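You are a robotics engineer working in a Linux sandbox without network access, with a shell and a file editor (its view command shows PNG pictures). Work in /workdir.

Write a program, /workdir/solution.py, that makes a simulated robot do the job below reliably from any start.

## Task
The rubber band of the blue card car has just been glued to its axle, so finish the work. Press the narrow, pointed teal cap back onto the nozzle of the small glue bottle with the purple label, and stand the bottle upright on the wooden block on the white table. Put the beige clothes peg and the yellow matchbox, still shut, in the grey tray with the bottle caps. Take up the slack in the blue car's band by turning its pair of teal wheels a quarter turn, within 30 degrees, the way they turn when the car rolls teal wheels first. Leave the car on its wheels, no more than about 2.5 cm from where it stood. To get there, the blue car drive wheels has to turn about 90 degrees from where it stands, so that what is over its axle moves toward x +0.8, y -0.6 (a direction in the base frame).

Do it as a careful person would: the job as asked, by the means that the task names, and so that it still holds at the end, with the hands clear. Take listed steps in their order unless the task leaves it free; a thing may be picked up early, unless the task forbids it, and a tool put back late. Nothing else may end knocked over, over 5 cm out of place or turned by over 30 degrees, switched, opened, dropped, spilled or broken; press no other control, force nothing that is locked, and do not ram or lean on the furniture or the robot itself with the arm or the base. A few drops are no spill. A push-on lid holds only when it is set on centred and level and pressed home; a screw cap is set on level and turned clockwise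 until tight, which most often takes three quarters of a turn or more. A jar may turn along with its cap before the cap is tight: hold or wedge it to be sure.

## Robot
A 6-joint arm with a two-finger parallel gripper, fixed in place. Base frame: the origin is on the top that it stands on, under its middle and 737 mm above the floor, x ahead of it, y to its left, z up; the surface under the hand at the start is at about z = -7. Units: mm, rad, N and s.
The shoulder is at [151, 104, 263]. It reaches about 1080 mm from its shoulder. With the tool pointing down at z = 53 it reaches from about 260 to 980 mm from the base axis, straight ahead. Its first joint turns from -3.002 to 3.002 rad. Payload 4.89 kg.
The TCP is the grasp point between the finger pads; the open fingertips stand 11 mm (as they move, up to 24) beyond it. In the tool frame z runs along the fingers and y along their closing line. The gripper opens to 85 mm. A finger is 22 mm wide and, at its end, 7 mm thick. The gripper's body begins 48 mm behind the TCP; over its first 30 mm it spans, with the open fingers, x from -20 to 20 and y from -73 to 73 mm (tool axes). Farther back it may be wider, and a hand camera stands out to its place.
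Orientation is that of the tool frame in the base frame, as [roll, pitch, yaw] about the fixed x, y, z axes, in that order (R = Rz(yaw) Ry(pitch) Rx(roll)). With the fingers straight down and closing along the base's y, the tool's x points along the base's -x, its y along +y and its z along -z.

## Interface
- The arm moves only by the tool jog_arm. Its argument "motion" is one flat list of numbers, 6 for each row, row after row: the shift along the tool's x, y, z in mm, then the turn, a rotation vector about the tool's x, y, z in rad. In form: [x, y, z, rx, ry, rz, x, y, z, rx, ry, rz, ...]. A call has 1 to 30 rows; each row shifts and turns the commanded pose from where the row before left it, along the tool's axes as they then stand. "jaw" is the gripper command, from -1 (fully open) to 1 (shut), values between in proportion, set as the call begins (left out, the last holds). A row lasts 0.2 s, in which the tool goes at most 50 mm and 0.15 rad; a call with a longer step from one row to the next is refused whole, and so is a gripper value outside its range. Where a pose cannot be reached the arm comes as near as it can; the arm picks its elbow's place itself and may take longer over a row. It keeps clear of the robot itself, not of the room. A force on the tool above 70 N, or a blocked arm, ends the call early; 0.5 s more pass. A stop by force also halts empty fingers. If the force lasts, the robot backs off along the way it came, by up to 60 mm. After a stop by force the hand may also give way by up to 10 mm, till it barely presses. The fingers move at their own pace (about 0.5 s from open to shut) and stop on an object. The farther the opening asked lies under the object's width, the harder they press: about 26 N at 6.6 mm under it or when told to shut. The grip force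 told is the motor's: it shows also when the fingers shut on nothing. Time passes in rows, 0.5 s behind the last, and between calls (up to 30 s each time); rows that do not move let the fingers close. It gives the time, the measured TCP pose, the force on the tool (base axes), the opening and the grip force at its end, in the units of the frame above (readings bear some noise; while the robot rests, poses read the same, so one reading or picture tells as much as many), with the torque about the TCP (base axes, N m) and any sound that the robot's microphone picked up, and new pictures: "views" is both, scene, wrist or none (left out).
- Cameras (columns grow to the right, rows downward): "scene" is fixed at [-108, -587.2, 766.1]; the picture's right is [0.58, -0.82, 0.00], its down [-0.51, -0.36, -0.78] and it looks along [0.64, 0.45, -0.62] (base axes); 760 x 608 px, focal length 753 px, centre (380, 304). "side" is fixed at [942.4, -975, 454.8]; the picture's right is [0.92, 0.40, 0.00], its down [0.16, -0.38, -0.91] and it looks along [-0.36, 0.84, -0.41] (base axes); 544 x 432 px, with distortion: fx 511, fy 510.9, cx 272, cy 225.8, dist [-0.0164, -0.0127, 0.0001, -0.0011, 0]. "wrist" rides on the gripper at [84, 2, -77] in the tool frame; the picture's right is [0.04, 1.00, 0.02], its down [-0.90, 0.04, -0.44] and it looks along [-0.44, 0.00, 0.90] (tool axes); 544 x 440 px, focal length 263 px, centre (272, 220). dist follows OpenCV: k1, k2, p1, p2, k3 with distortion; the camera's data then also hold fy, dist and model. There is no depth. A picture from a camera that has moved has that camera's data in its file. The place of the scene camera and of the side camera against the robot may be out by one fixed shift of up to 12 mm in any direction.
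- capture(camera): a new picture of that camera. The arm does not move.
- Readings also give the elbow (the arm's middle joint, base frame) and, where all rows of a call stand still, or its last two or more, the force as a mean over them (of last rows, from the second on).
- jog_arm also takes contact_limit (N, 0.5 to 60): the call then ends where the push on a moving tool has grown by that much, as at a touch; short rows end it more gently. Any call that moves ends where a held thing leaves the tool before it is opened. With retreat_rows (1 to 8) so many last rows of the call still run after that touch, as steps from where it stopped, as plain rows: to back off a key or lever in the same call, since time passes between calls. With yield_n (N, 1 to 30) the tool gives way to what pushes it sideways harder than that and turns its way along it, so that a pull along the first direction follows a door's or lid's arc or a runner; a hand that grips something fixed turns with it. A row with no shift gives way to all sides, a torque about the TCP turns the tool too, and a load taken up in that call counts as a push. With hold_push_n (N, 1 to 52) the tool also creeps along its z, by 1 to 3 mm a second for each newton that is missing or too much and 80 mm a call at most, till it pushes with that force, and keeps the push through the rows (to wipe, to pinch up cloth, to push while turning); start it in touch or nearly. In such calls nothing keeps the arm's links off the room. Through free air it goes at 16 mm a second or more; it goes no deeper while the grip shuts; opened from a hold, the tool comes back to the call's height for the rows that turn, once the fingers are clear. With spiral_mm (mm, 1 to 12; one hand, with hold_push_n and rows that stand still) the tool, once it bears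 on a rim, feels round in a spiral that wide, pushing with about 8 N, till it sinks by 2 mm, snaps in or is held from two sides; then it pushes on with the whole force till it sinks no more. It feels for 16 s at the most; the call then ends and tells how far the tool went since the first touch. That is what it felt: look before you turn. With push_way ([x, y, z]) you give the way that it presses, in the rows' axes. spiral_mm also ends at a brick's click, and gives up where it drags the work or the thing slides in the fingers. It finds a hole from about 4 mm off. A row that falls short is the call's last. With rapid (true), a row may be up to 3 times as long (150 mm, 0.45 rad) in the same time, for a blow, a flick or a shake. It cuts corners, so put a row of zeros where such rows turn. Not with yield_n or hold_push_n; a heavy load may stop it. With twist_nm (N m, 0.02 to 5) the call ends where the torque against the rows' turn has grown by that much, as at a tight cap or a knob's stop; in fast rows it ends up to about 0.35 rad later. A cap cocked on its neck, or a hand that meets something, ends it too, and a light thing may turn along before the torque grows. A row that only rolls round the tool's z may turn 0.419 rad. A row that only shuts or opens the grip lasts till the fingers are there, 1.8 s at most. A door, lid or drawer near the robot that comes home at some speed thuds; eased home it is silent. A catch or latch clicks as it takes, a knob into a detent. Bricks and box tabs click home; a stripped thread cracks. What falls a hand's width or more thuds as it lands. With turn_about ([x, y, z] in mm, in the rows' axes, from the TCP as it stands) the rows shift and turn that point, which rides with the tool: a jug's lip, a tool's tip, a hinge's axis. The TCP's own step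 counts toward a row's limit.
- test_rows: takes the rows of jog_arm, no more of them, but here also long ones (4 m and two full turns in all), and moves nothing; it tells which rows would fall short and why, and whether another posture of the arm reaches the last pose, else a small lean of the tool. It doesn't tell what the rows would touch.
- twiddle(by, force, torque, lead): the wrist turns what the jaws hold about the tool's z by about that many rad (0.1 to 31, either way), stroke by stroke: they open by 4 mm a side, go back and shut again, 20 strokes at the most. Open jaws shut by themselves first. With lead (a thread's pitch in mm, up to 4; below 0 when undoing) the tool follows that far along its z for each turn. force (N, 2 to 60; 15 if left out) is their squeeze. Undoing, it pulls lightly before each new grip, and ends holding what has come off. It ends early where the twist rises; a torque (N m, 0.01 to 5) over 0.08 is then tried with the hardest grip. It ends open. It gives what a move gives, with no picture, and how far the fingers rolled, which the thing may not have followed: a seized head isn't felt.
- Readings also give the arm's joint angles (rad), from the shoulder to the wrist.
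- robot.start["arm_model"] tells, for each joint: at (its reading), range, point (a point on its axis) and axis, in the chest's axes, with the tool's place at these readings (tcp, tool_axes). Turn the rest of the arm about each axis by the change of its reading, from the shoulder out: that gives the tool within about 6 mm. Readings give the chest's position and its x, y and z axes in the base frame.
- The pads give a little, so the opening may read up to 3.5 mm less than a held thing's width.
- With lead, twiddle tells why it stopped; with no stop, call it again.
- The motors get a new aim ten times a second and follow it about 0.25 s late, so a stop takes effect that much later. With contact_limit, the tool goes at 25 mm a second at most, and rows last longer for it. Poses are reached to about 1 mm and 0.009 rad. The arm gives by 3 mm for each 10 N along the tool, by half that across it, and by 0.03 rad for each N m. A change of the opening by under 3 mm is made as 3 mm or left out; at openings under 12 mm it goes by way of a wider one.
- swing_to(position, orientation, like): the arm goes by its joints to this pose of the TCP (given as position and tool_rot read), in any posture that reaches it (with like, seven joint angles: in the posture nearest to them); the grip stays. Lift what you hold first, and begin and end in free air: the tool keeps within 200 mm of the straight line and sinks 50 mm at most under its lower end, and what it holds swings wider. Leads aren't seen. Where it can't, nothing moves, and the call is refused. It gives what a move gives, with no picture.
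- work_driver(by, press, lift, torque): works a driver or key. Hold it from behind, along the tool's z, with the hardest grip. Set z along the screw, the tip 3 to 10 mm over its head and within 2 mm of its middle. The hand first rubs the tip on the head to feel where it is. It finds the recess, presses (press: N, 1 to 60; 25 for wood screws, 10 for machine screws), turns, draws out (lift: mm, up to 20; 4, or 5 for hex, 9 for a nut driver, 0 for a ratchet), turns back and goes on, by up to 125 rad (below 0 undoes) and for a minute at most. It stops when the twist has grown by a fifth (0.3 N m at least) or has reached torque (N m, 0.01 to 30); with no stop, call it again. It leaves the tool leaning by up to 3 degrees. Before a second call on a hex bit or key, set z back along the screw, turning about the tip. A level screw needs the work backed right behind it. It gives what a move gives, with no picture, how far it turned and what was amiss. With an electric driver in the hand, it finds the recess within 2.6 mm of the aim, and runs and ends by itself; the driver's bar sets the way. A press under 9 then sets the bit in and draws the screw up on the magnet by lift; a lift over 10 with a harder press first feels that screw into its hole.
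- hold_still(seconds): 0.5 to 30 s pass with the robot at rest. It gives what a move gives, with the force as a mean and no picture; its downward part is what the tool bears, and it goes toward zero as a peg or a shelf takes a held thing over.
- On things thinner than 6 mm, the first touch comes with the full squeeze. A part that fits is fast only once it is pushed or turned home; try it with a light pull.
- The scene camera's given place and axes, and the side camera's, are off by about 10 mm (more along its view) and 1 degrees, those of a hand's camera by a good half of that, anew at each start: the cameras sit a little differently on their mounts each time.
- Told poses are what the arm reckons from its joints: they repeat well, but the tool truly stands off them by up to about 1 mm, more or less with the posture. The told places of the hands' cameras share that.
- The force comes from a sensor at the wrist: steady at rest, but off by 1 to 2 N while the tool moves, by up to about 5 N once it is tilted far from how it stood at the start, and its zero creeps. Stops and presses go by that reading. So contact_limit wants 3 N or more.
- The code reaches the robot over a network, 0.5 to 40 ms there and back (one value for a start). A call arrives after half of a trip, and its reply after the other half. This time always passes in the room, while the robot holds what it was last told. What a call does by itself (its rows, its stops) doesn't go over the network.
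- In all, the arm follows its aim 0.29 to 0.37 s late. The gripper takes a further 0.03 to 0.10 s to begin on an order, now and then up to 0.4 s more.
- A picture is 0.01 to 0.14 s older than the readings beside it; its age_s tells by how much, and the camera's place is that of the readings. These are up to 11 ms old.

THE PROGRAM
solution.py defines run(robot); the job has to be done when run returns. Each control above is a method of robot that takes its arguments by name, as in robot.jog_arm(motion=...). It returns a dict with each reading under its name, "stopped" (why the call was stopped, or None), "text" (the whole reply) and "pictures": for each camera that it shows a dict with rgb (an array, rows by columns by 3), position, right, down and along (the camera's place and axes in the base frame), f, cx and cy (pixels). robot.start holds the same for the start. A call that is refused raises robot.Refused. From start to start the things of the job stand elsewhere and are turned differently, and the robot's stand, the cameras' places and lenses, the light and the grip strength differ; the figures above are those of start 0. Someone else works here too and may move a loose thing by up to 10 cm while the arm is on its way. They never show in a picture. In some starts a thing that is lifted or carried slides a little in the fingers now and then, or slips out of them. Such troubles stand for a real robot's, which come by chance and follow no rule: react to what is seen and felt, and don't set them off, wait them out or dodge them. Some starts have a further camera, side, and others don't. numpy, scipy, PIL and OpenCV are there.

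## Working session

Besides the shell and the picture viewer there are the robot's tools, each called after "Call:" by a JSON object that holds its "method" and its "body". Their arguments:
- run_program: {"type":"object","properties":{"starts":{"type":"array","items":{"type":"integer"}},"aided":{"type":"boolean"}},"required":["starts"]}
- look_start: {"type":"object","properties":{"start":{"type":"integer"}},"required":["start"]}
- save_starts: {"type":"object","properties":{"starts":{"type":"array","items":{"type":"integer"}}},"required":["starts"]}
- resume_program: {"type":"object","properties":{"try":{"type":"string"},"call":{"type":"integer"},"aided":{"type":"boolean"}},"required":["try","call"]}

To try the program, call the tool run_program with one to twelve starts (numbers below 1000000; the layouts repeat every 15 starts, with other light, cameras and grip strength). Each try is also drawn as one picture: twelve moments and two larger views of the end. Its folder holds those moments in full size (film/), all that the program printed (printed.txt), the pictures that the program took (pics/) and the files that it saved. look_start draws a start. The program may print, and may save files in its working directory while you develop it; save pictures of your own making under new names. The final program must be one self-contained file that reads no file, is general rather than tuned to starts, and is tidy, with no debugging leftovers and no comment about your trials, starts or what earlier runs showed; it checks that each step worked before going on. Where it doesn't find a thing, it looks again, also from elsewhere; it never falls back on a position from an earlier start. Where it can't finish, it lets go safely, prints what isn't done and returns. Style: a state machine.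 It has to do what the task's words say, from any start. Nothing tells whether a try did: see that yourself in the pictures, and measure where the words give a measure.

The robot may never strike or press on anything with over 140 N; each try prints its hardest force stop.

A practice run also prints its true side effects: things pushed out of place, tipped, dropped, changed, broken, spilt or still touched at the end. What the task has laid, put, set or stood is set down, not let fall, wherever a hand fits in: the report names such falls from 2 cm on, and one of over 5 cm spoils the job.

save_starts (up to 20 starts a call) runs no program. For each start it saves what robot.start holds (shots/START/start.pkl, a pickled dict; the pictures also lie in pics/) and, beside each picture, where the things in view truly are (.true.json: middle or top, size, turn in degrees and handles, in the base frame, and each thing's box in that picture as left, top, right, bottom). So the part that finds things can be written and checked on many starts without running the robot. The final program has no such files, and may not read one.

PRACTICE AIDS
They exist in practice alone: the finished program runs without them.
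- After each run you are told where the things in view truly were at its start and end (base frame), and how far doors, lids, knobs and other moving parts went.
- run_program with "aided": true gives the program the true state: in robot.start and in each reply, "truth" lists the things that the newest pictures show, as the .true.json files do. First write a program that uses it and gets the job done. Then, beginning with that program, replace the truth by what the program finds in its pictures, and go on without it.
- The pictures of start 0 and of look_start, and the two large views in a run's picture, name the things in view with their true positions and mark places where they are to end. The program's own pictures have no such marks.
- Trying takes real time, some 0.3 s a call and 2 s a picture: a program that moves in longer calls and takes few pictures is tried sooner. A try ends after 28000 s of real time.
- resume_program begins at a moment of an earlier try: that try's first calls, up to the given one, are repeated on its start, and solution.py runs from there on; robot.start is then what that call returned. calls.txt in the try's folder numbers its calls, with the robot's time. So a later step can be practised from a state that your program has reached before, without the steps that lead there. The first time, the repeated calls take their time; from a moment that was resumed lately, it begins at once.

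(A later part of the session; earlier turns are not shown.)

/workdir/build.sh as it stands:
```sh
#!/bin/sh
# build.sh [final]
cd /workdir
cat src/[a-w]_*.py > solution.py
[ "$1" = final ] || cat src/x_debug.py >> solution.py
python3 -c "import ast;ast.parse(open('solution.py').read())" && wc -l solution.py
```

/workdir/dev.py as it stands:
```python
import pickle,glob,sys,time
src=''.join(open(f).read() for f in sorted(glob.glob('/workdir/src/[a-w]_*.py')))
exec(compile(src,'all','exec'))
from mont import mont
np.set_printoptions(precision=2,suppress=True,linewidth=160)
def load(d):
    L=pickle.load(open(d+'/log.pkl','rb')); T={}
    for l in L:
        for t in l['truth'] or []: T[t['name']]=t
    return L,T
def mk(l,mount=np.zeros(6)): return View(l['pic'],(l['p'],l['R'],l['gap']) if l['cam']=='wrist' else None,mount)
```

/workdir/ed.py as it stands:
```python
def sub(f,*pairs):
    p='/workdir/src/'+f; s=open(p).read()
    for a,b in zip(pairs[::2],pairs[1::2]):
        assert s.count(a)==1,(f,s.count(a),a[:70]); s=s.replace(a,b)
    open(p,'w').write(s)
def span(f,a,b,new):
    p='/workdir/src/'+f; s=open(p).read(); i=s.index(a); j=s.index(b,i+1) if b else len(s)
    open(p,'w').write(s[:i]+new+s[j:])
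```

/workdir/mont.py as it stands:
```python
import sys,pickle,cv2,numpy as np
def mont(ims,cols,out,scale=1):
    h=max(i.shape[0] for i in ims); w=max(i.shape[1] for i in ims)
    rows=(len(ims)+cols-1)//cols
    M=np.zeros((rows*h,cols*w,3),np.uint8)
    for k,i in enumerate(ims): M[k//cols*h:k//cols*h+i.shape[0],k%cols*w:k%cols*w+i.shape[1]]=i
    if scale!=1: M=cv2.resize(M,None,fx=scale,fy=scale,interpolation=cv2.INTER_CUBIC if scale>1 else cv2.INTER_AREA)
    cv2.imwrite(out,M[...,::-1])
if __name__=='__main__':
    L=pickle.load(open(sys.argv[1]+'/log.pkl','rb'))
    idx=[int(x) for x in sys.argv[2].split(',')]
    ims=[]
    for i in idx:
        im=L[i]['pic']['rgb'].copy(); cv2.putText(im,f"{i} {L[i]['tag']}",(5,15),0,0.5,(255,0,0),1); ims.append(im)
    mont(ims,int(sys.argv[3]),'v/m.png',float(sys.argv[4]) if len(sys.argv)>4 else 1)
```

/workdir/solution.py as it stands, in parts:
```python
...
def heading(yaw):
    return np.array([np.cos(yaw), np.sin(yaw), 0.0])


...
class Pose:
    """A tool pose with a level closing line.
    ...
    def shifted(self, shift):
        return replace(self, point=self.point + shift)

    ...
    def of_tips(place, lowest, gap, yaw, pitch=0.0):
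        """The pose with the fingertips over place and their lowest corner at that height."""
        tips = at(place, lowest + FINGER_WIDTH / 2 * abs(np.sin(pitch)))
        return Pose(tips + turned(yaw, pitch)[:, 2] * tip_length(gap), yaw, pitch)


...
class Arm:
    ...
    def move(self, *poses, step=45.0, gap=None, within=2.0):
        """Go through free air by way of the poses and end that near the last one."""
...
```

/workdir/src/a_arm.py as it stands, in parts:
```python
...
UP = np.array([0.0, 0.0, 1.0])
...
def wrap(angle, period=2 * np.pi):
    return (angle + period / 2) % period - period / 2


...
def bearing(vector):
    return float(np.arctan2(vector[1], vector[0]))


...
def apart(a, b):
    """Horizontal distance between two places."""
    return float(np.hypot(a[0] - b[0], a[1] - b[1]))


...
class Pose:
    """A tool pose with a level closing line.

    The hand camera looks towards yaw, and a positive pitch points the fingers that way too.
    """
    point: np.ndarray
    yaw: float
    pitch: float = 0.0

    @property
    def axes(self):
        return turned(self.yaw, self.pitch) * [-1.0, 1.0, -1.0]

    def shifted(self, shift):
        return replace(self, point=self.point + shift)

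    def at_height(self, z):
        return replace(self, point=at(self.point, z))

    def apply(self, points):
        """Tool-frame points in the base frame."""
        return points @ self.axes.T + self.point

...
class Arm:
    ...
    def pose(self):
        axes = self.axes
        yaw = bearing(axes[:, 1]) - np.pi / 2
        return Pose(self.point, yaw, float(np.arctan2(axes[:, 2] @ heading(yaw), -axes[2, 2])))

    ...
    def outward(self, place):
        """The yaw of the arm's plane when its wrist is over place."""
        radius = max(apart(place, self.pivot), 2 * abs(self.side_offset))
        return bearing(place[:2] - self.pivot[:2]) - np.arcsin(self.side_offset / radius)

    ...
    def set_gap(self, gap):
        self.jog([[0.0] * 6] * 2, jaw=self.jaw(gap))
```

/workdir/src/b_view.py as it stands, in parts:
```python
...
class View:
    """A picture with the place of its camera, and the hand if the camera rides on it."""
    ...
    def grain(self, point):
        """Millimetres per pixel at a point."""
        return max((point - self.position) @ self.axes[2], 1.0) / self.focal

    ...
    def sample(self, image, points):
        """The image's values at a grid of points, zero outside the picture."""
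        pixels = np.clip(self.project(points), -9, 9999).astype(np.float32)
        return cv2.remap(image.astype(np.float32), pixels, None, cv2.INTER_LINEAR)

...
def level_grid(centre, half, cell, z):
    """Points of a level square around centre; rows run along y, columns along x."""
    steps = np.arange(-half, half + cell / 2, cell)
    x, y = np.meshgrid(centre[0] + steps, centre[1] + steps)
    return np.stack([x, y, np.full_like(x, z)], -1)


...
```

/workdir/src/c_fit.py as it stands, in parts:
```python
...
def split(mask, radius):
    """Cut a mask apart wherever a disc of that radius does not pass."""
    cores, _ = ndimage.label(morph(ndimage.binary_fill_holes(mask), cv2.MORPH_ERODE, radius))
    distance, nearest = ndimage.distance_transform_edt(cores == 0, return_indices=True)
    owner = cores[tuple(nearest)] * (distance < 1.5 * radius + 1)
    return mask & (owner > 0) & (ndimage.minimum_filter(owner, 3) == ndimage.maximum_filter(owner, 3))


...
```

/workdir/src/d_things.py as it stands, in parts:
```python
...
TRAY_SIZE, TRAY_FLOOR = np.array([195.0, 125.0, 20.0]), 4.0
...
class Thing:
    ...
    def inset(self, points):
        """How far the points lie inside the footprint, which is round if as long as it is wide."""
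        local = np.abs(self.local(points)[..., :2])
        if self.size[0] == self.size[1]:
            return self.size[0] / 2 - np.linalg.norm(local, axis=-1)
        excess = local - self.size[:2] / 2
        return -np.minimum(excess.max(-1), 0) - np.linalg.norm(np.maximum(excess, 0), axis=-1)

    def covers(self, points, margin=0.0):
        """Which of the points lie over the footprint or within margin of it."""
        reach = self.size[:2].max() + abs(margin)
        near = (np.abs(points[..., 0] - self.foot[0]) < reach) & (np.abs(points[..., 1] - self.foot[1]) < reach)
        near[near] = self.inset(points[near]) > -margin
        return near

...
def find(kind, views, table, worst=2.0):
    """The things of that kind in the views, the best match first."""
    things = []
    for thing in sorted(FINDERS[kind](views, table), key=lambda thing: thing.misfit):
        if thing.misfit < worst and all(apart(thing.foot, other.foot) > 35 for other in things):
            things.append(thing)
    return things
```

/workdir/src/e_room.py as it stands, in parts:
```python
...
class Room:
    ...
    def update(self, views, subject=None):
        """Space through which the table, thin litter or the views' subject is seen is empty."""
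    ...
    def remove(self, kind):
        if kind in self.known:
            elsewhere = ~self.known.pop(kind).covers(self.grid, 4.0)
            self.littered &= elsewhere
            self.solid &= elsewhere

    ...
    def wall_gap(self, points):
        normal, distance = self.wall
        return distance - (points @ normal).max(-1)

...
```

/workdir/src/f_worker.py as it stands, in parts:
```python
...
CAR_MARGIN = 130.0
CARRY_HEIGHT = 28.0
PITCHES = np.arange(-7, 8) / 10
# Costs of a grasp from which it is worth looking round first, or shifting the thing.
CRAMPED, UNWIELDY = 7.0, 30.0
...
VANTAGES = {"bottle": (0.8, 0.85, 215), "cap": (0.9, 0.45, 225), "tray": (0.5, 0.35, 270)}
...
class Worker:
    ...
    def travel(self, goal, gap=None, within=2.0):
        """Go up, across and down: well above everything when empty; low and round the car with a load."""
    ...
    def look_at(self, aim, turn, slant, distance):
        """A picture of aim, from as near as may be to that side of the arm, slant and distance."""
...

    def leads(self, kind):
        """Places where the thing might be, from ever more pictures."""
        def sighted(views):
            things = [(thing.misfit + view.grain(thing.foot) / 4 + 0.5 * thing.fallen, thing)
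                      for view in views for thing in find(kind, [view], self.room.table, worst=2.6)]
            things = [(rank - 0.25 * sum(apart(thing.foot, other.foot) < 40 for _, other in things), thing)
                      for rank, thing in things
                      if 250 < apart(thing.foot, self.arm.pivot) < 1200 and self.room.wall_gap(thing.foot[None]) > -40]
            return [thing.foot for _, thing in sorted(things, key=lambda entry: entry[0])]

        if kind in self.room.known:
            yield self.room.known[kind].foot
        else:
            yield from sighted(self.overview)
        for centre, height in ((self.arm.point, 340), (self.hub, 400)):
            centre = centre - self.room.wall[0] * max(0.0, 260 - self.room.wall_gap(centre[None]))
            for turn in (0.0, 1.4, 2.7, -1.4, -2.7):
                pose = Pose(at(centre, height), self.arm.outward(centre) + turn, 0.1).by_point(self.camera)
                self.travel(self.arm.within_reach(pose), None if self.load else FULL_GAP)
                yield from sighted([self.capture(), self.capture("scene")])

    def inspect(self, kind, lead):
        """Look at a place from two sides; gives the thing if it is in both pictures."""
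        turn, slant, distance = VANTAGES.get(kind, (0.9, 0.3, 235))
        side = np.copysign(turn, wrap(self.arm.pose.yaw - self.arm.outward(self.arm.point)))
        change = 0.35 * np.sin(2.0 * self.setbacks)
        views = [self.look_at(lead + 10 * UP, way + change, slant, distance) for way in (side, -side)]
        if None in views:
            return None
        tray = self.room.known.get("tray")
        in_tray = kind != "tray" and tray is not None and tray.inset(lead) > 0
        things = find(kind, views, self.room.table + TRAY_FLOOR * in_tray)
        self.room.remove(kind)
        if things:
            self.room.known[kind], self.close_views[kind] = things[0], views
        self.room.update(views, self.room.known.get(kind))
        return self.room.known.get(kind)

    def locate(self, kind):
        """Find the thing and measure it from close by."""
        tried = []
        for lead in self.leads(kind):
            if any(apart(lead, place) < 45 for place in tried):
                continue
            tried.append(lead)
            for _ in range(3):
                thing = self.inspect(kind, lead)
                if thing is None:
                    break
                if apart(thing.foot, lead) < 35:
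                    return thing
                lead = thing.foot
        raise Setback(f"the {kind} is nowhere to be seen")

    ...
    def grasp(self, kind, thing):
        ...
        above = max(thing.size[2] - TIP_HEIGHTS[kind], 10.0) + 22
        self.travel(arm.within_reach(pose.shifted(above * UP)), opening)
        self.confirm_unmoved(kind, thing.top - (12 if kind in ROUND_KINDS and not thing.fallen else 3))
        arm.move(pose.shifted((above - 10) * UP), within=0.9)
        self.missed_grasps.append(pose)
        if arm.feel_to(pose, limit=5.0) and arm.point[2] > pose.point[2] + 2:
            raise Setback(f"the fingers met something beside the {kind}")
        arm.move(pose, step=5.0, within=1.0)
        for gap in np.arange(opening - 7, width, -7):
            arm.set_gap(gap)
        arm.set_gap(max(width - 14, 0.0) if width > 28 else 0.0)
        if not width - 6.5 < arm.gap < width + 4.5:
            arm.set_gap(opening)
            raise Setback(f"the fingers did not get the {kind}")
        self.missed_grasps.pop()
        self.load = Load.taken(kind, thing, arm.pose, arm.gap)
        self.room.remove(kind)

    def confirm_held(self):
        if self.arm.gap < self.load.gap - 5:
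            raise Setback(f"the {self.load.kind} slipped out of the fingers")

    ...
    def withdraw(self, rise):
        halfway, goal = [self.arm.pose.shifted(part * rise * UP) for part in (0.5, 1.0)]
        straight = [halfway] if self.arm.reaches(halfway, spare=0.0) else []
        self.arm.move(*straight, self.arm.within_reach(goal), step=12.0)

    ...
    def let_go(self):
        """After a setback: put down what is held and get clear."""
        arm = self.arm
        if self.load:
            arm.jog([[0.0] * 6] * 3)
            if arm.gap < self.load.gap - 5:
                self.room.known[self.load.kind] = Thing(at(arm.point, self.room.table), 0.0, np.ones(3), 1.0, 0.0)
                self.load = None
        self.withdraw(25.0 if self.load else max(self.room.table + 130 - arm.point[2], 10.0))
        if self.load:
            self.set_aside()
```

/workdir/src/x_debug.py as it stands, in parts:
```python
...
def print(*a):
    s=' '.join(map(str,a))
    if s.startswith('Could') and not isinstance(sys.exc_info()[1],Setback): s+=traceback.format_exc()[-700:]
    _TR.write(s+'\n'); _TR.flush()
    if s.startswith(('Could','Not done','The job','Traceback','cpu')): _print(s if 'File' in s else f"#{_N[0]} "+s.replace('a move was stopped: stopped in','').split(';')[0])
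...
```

View /workdir/v/t.png

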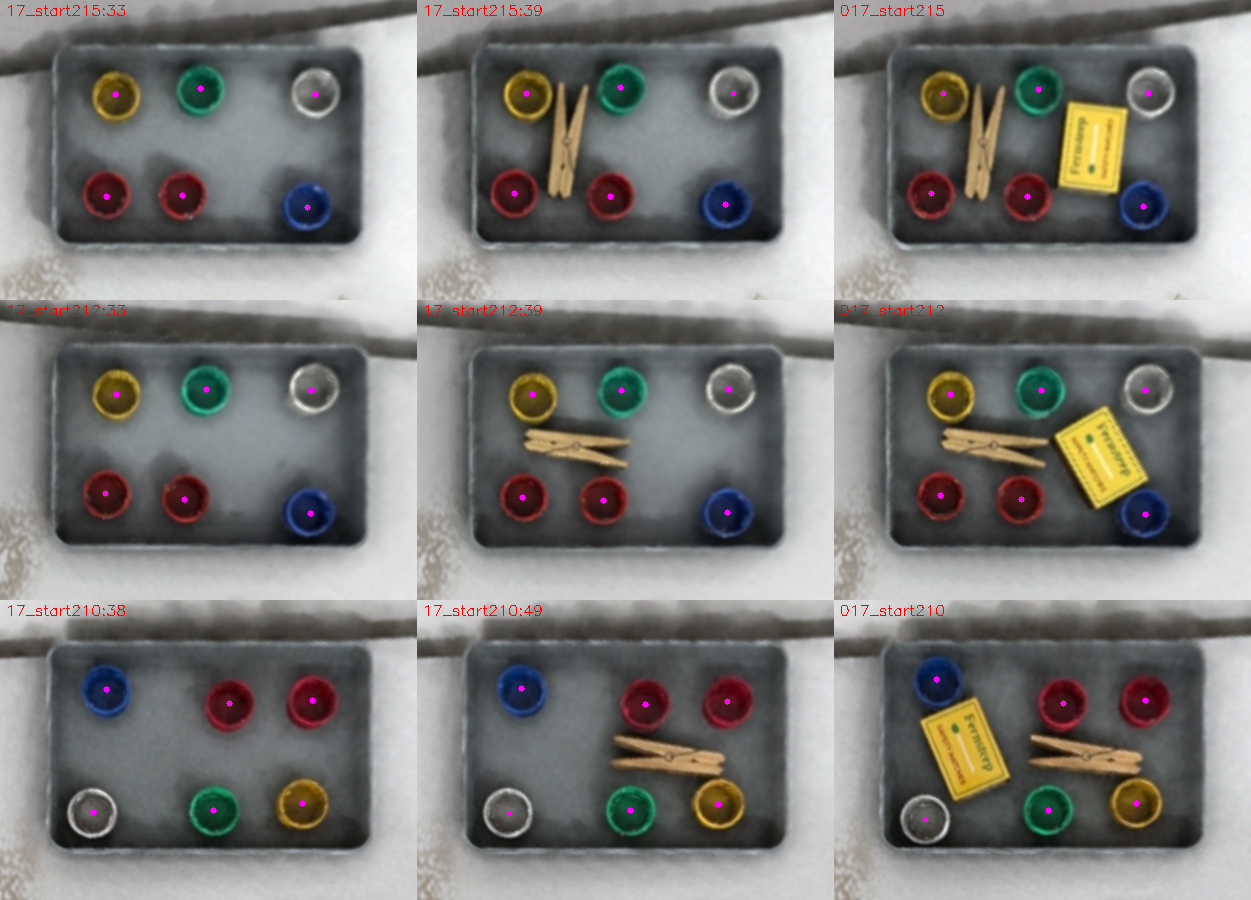

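```bash
cd /workdir && cat t_one.py; python3 t_one.py runs/020_start225 peg 58,59; python3 t_one.py runs/020_start225 peg 62,63;  python3 mont.py runs/020_start225 58,59,68,69,70,71 3
```

```text
from dev import *
d='runs/'+sys.argv[1]; kind=sys.argv[2]; idx=[int(i) for i in sys.argv[3].split(',')]
L,T=load(d); m=np.load(d+'/mount.npy'); z=pickle.load(open(d+'/room.pkl','rb'))['table']
V=[mk(L[i],m) for i in idx]; print('mount',m[:3],np.degrees(m[3:]))
for vv in [V]+[[v] for v in V]:
    print([(f.foot.round(1).tolist(),round(np.degrees(f.yaw)),round(float(f.scale),3),round(f.misfit,2),f.fallen) for f in find(kind,vv,z,9)])
col=dict(matchbox=YELLOW,peg=WOOD,block=WOOD,cap=CAP_TEAL,bottle=PURPLE,car=BLUE,tray=YELLOW)[kind]
ims=[]
for v in V:
    print([(b.centre[:2].round().tolist(),round(b.length),b.tone.round(2).tolist()) for b in blobs_of(v,morph(col.mask(v),cv2.MORPH_CLOSE,1),z+12,(12,150))][:5])
    im=np.clip(v.balanced*200,0,255).astype(np.uint8); s=np.s_[130:280,190:350]
    big=cv2.resize(im,None,fx=3,fy=3,interpolation=cv2.INTER_CUBIC); M=cv2.resize(col.mask(v).astype(np.uint8),None,fx=3,fy=3,interpolation=0)>0
    big[M&~ndimage.binary_erosion(M)]=(255,0,0); ims.append(big[390:840,570:1050])
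mont(ims,len(ims),'v/t.png',1)Traceback (most recent call last):
  File "/workdir/t_one.py", line 3, in <module>
    L,T=load(d); m=np.load(d+'/mount.npy'); z=pickle.load(open(d+'/room.pkl','rb'))['table']
        ~~~~^^^
  File "/workdir/dev.py", line 7, in load
    L=pickle.load(open(d+'/log.pkl','rb')); T={}
                  ~~~~^^^^^^^^^^^^^^^^^^^
FileNotFoundError: [Errno 2] No such file or directory: 'runs/runs/020_start225/log.pkl'
Traceback (most recent call last):
  File "/workdir/t_one.py", line 3, in <module>
    L,T=load(d); m=np.load(d+'/mount.npy'); z=pickle.load(open(d+'/room.pkl','rb'))['table']
        ~~~~^^^
  File "/workdir/dev.py", line 7, in load
    L=pickle.load(open(d+'/log.pkl','rb')); T={}
                  ~~~~^^^^^^^^^^^^^^^^^^^
FileNotFoundError: [Errno 2] No such file or directory: 'runs/runs/020_start225/log.pkl'
```

View /workdir/v/m.png

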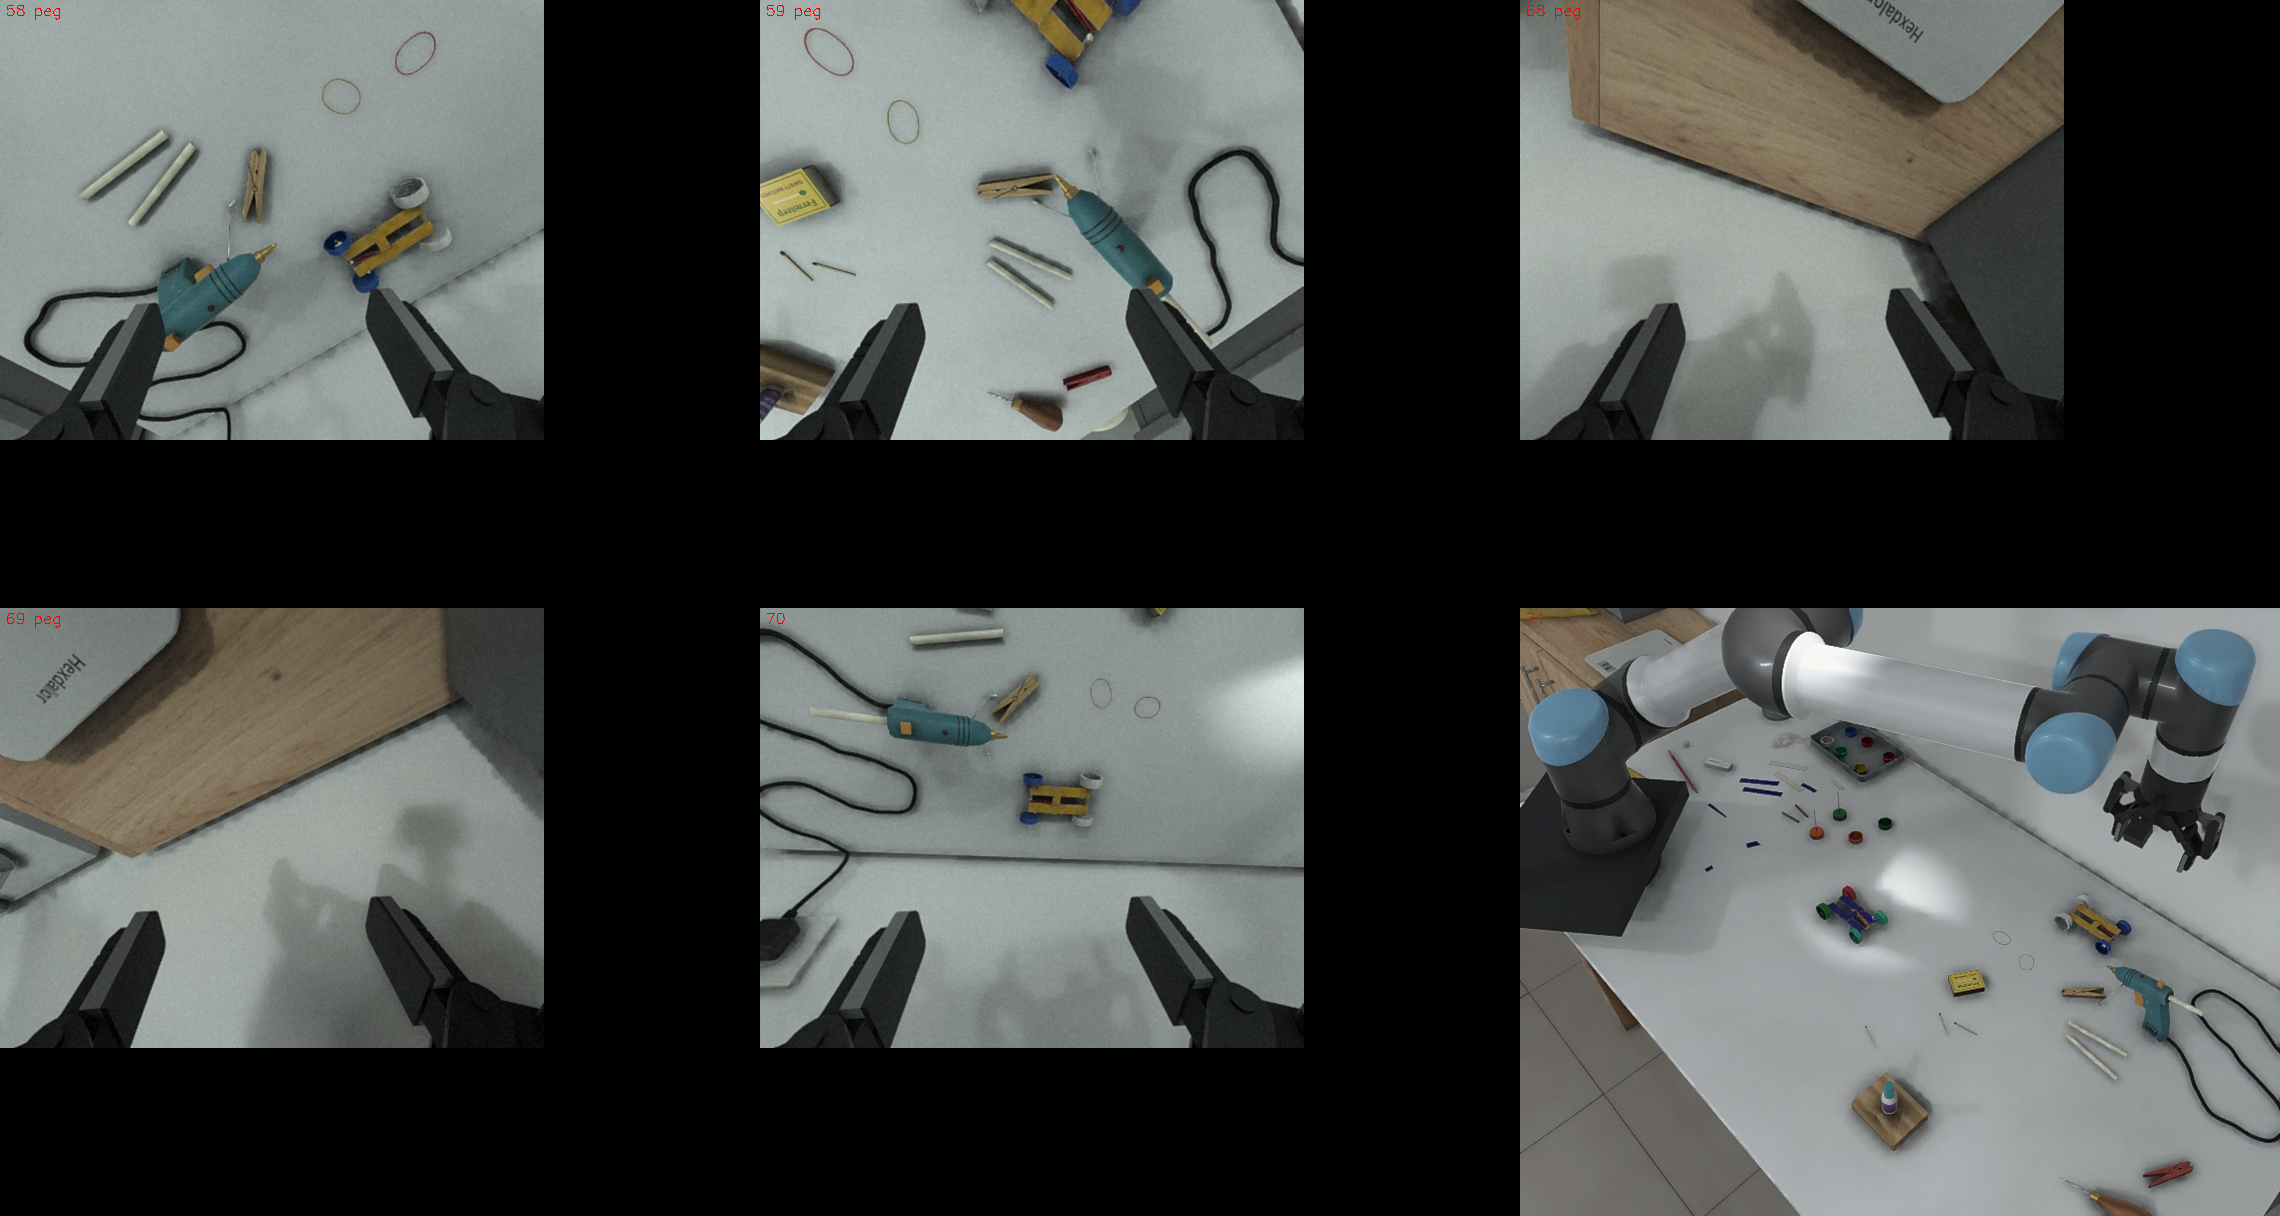

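```bash
cd /workdir && cat > /tmp/p.py <<'EOF'
import sys; sys.path.insert(0,'/workdir')
from dev import *
import re
def ring(view,t):
    g=level_grid(t.foot,t.size[0]/2+45,4.0,t.foot[2]); m=~t.covers(g,12.0)&(view.sample(view.clear,g)>0.5)
    return view.sample(view.bare,g)[m].mean()
res={}
for d in sorted(glob.glob('runs/017_*')+glob.glob('runs/020_*'))[int(sys.argv[1])::2]:
    L,_=load(d); m=np.load(d+'/mount.npy'); R=pickle.load(open(d+'/room.pkl','rb'))
    import os
    st=pickle.load(open(d+'/start.pkl' if os.path.exists(d+'/start.pkl') else f"shots/{d.split('start')[1]}/start.pkl",'rb'))
    V=[mk(l,m) for l in L[:10]]+[View(p) for n,p in st['pictures'].items() if n!='wrist']
    tr=open(d+'/trace.txt').read()
    for k in ('cap','bottle','block','peg','matchbox','car'):
        true=np.array(re.search(r'inspect\('+k+r',.*-> T\(\[([^\]]*)\]',tr)[1].split(),float)
        for v in V:
            for t in find(k,[v],R['table'],2.6):
                if 250<apart(t.foot,[60,0])<1200 and R['wall'][1]-t.foot@R['wall'][0]>-40:
                    res.setdefault((k,apart(t.foot,true)<60),[]).append((round(float(ring(v,t)),2),t.foot[:2].round().astype(int).tolist()))
for k,v in sorted(res.items()): print(k,len(v),[x[0] for x in sorted(v)[:5]] if k[1] else sorted(v)[::-1][:7])
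EOF
(OMP_NUM_THREADS=1 python3 /tmp/p.py 0 > /tmp/o0 & OMP_NUM_THREADS=1 python3 /tmp/p.py 1 > /tmp/o1; wait); cat /tmp/o0 /tmp/o1
```

```text
('block', True) 28 [0.72, 0.74, 0.8, 0.81, 0.82]
('bottle', True) 31 [0.5, 0.52, 0.58, 0.59, 0.65]
('cap', False) 4 [(0.25, [1095, -270]), (0.0, [288, 443]), (nan, [901, -198]), (0.24, [503, -69])]
('cap', True) 49 [0.88, 0.92, 0.93, 0.93, 0.95]
('car', True) 54 [0.69, 0.7, 0.74, 0.79, 0.82]
('matchbox', False) 15 [(0.68, [139, 533]), (0.64, [139, 532]), (0.57, [443, 358]), (0.56, [444, 340]), (0.55, [846, 513]), (0.52, [101, 522]), (nan, [227, 633])]
('matchbox', True) 54 [0.81, 0.82, 0.83, 0.86, 0.89]
('peg', False) 21 [(0.83, [682, -207]), (0.82, [924, -75]), (0.82, [511, -113]), (0.79, [913, -53]), (0.73, [951, -75]), (0.6, [970, 504]), (0.57, [159, 704])]
('peg', True) 36 [0.71, 0.74, 0.75, 0.76, 0.77]
('block', True) 28 [0.71, 0.77, 0.79, 0.84, 0.85]
('bottle', True) 37 [0.81, 0.86, 0.88, 0.88, 0.88]
('cap', False) 4 [(0.94, [1015, -371]), (nan, [1115, -406]), (0.52, [594, 261]), (0.23, [643, 210])]
('cap', True) 50 [0.88, 0.89, 0.91, 0.92, 0.92]
('car', True) 54 [0.7, 0.73, 0.75, 0.75, 0.8]
('matchbox', False) 29 [(0.88, [940, -174]), (0.86, [933, 538]), (0.8, [817, 404]), (0.73, [1001, 485]), (0.73, [941, -171]), (0.69, [964, -181]), (0.66, [909, 576])]
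('matchbox', True) 47 [0.72, 0.78, 0.83, 0.87, 0.89]
('peg', False) 25 [(0.99, [931, -88]), (0.93, [853, -15]), (0.92, [734, -133]), (0.9, [892, 186]), (0.9, [345, 330]), (0.88, [348, 361]), (0.84, [943, -25])]
('peg', True) 47 [0.59, 0.63, 0.64, 0.7, 0.73]/tmp/p.py:6: RuntimeWarning: Mean of empty slice.
  return view.sample(view.bare,g)[m].mean()
numpy/_core/_methods.py:144: RuntimeWarning: invalid value encountered in divide
  ret = ret.dtype.type(ret / rcount)
/tmp/p.py:6: RuntimeWarning: Mean of empty slice.
  return view.sample(view.bare,g)[m].mean()
numpy/_core/_methods.py:144: RuntimeWarning: invalid value encountered in divide
  ret = ret.dtype.type(ret / rcount)
```

```bash
cd /workdir && cat > /tmp/e.py <<'EOF'
import sys; sys.path.insert(0,'/workdir')
from ed import *
span('f_worker.py','    def leads(self','        if kind in self.room.known:\n            yield','''    def on_table(self, thing, view):
        """Whether a sighting has bare table round it, between the robot, the wall and the tray."""
        grid = level_grid(thing.foot, thing.size[0] / 2 + 45, 4.0, thing.foot[2])
        bare, seen = [view.sample(mask, grid)[~thing.covers(grid, 12.0)].sum() for mask in (view.bare, view.clear)]
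        return (bare > 0.35 * seen and 250 < apart(thing.foot, self.arm.pivot) < 1200
                and self.room.wall_gap(thing.foot[None]) > -40
                and bearing(thing.foot) < bearing(self.room.known.get("tray", thing).foot) + 0.15)

    def leads(self, kind):
        """Places where the thing might be, from ever more pictures."""
        def sighted(views):
            things = [(thing.misfit + view.grain(thing.foot) / 4 + 0.5 * thing.fallen, thing) for view in views
                      for thing in find(kind, [view], self.room.table, worst=2.6) if self.on_table(thing, view)]
            things = [(rank - 0.25 * sum(apart(thing.foot, other.foot) < 40 for _, other in things), thing)
                      for rank, thing in things]
            return [thing.foot for _, thing in sorted(things, key=lambda entry: entry[0])]

''')
span('f_worker.py','    def inspect(self','    def locate(self','''    def inspect(self, kind, lead):
        """Look at a place from several sides; gives the thing once two of the pictures agree on it."""
        room, tray = self.room, self.room.known.get("tray")
        level = room.table + TRAY_FLOOR * (kind != "tray" and tray is not None and tray.inset(lead) > 0)
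        turn, slant, distance = VANTAGES.get(kind, (0.9, 0.3, 235))
        side = np.copysign(turn, wrap(self.arm.pose.yaw - self.arm.outward(self.arm.point)))
        views, found = [], []
        for way in (1, -1, 0, 1.8, -1.8):
            if found or len(views) > 1 and not any(find(kind, [view], level) for view in views):
                break
            view = self.look_at(lead + 10 * UP, way * side + 0.35 * np.sin(2.0 * self.setbacks), slant, distance)
            if view:
                found = [(thing, [other, view]) for other in views for thing in find(kind, [other, view], level)]
                views.append(view)
        room.remove(kind)
        if found:
            room.known[kind], self.close_views[kind] = min(found, key=lambda entry: entry[0].misfit)
        room.update(views, room.known.get(kind))
        return room.known.get(kind)

''')
sub('f_worker.py','''        for gap in np.arange(opening - 7, width, -7):
            arm.set_gap(gap)
        arm.set_gap(max(width - 14, 0.0) if width > 28 else 0.0)
''','''        for gap in [*np.arange(opening - 7, width + 3, -7), *np.arange(width - 2.5, width - 14, -3.1)]:
            arm.set_gap(gap)
            if arm.squeeze > GENTLE_SQUEEZE:
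                break
''',
'''    def confirm_held(self):
        if self.arm.gap < self.load.gap - 5:
''','''    def load_lost(self):
        return self.arm.squeeze < 3 or self.arm.gap < self.load.gap - 5

    def confirm_held(self):
        if self.load_lost():
''',
'''            if arm.gap < self.load.gap - 5:
''','''            if self.load_lost():
''',
'''CARRY_HEIGHT = 28.0
''','''CARRY_HEIGHT = 28.0
GENTLE_SQUEEZE = 15.0
''')
sub('a_arm.py','''    @property
    def force(self):''','''    @property
    def squeeze(self):
        return self.reading["grasp_force"]

    @property
    def force(self):''')
EOF
python3 /tmp/e.py; grep -h -A9 "^#7[45] \|^#10[0-9] " runs/022_start225/jogs.txt | awk '{print $7,$8}' | tr '\n' ';' ; echo; awk '{print $7,$8}' runs/022_start215/jogs.txt | awk '$2>1' | tr '\n' ';'
```

```text
g15.1 0.6;g15.1 18.5;g12.1 0.0;g12.1 0.1;g12.1 0.0;g12.1 0.1;g12.1 0.0;g12.1 0.1;g12.1 0.0;g24.0 0.1;g24.0 0.1; ;g14.8 47.1;g14.8 89.8;g14.8 89.9;g14.8 89.5;g14.8 89.4;g14.8 89.8;g14.8 89.6;g14.8 89.7;g14.8 89.3;g14.8 90.1;g14.8 89.6;g14.8 89.6;g14.8 89.7;g24.0 0.2;g24.0 0.0;g85.2 0.0;
g0.0 66.4;g0.0 66.5;g0.0 66.3;g0.0 65.5;g14.0 4.3;g14.0 29.8;g14.0 30.0;g14.0 30.0;g14.0 29.7;g14.0 30.2;g14.0 29.7;g14.0 30.0;g14.0 29.9;g14.8 7.2;g14.8 42.7;g14.8 42.7;g14.8 42.5;g14.8 42.8;g14.8 42.9;g14.8 42.8;g14.8 42.9;g14.8 42.5;g15.2 15.4;g15.2 43.1;g15.2 82.7;g15.2 82.8;g15.2 82.8;g15.2 82.4;g15.2 82.5;g15.2 82.5;g15.2 83.0;g15.2 83.1;g15.2 83.0;g15.2 83.0;g15.2 82.7;g15.2 21.3;g15.2 21.5;g15.2 21.6;g15.2 21.4;g15.2 21.2;g15.2 21.5;g15.2 21.0;g15.2 21.3;g15.2 21.2;g15.2 21.2;g15.2 21.8;g15.2 20.9;g15.2 45.8;g15.2 82.6;g15.2 82.7;g15.2 82.7;g15.2 83.3;g15.2 82.5;g15.2 82.8;g15.2 82.9;g15.2 82.7;g15.2 83.1;g15.2 82.6;g15.2 83.0;g15.2 82.8;g15.2 82.2;g15.2 82.4;g14.8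 21.1;g14.8 21.3;g14.8 20.9;g14.8 21.0;g14.8 20.7;g14.8 20.9;g14.8 20.8;g14.8 21.1;g14.4 7.9;g14.4 42.5;g14.4 82.7;g14.4 82.8;g14.4 83.1;g14.4 82.9;g14.4 82.5;g14.4 82.2;g14.4 82.8;g14.4 82.9;g14.4 82.2;g14.4 82.6;g14.4 82.9;g34.0 21.6;g34.0 22.2;g34.0 22.3;g34.0 21.4;g34.0 21.7;g34.0 21.8;g34.0 21.7;g34.0 21.8;g20.0 8.1;g20.0 35.1;g20.0 35.3;g20.0 35.1;g20.0 35.5;g20.0 35.5;g20.0 35.5;g20.0 35.7;g20.0 35.3;
```

```bash
cd /workdir && cat > /tmp/e.py <<'EOF'
import sys; sys.path.insert(0,'/workdir')
from ed import *
sub('f_worker.py','''        return self.arm.squeeze < 3 or self.arm.gap < self.load.gap - 5
''','''        """Take up any slack in the grip, and tell whether the fingers then close past the load's width."""
        if self.arm.squeeze < GENTLE_SQUEEZE / 2:
            self.arm.set_gap(self.arm.gap - 5)
        return self.arm.gap < self.load.gap - 4.5
''')
EOF
python3 /tmp/e.py; cat > exp_knock.py <<'EOF'
def _knock(job,kind,turn):
    arm=job.arm; t=job.locate(kind); yaw=arm.outward(t.foot); way=heading(bearing(job.hub-t.foot)+turn)
    p=Pose.of_tips(t.foot-30*way,t.top-10,0.0,yaw)
    job.travel(p.shifted(30*UP),0.0); arm.move(p); arm.move(p.shifted(50*way),step=8); job.withdraw(80)
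def _once(name,kind,turn):
    f=getattr(Job,name); done=[]
    def g(self):
        if not done: done.append(1); _knock(self,kind,turn)
        return f(self)
    setattr(Job,name,g)
_run=run
def run(robot):
    h=int(robot.start['pictures']['wrist']['rgb'].sum())
    _once(['seat_cap','stand_bottle'][h%2],'bottle',(h//2%7-3)*0.5); _print(h%2,(h//2%7-3)*0.5)
    _run(robot)
EOF
./build.sh; cat exp_knock.py >> solution.py
```

```text
1750 solution.py
```

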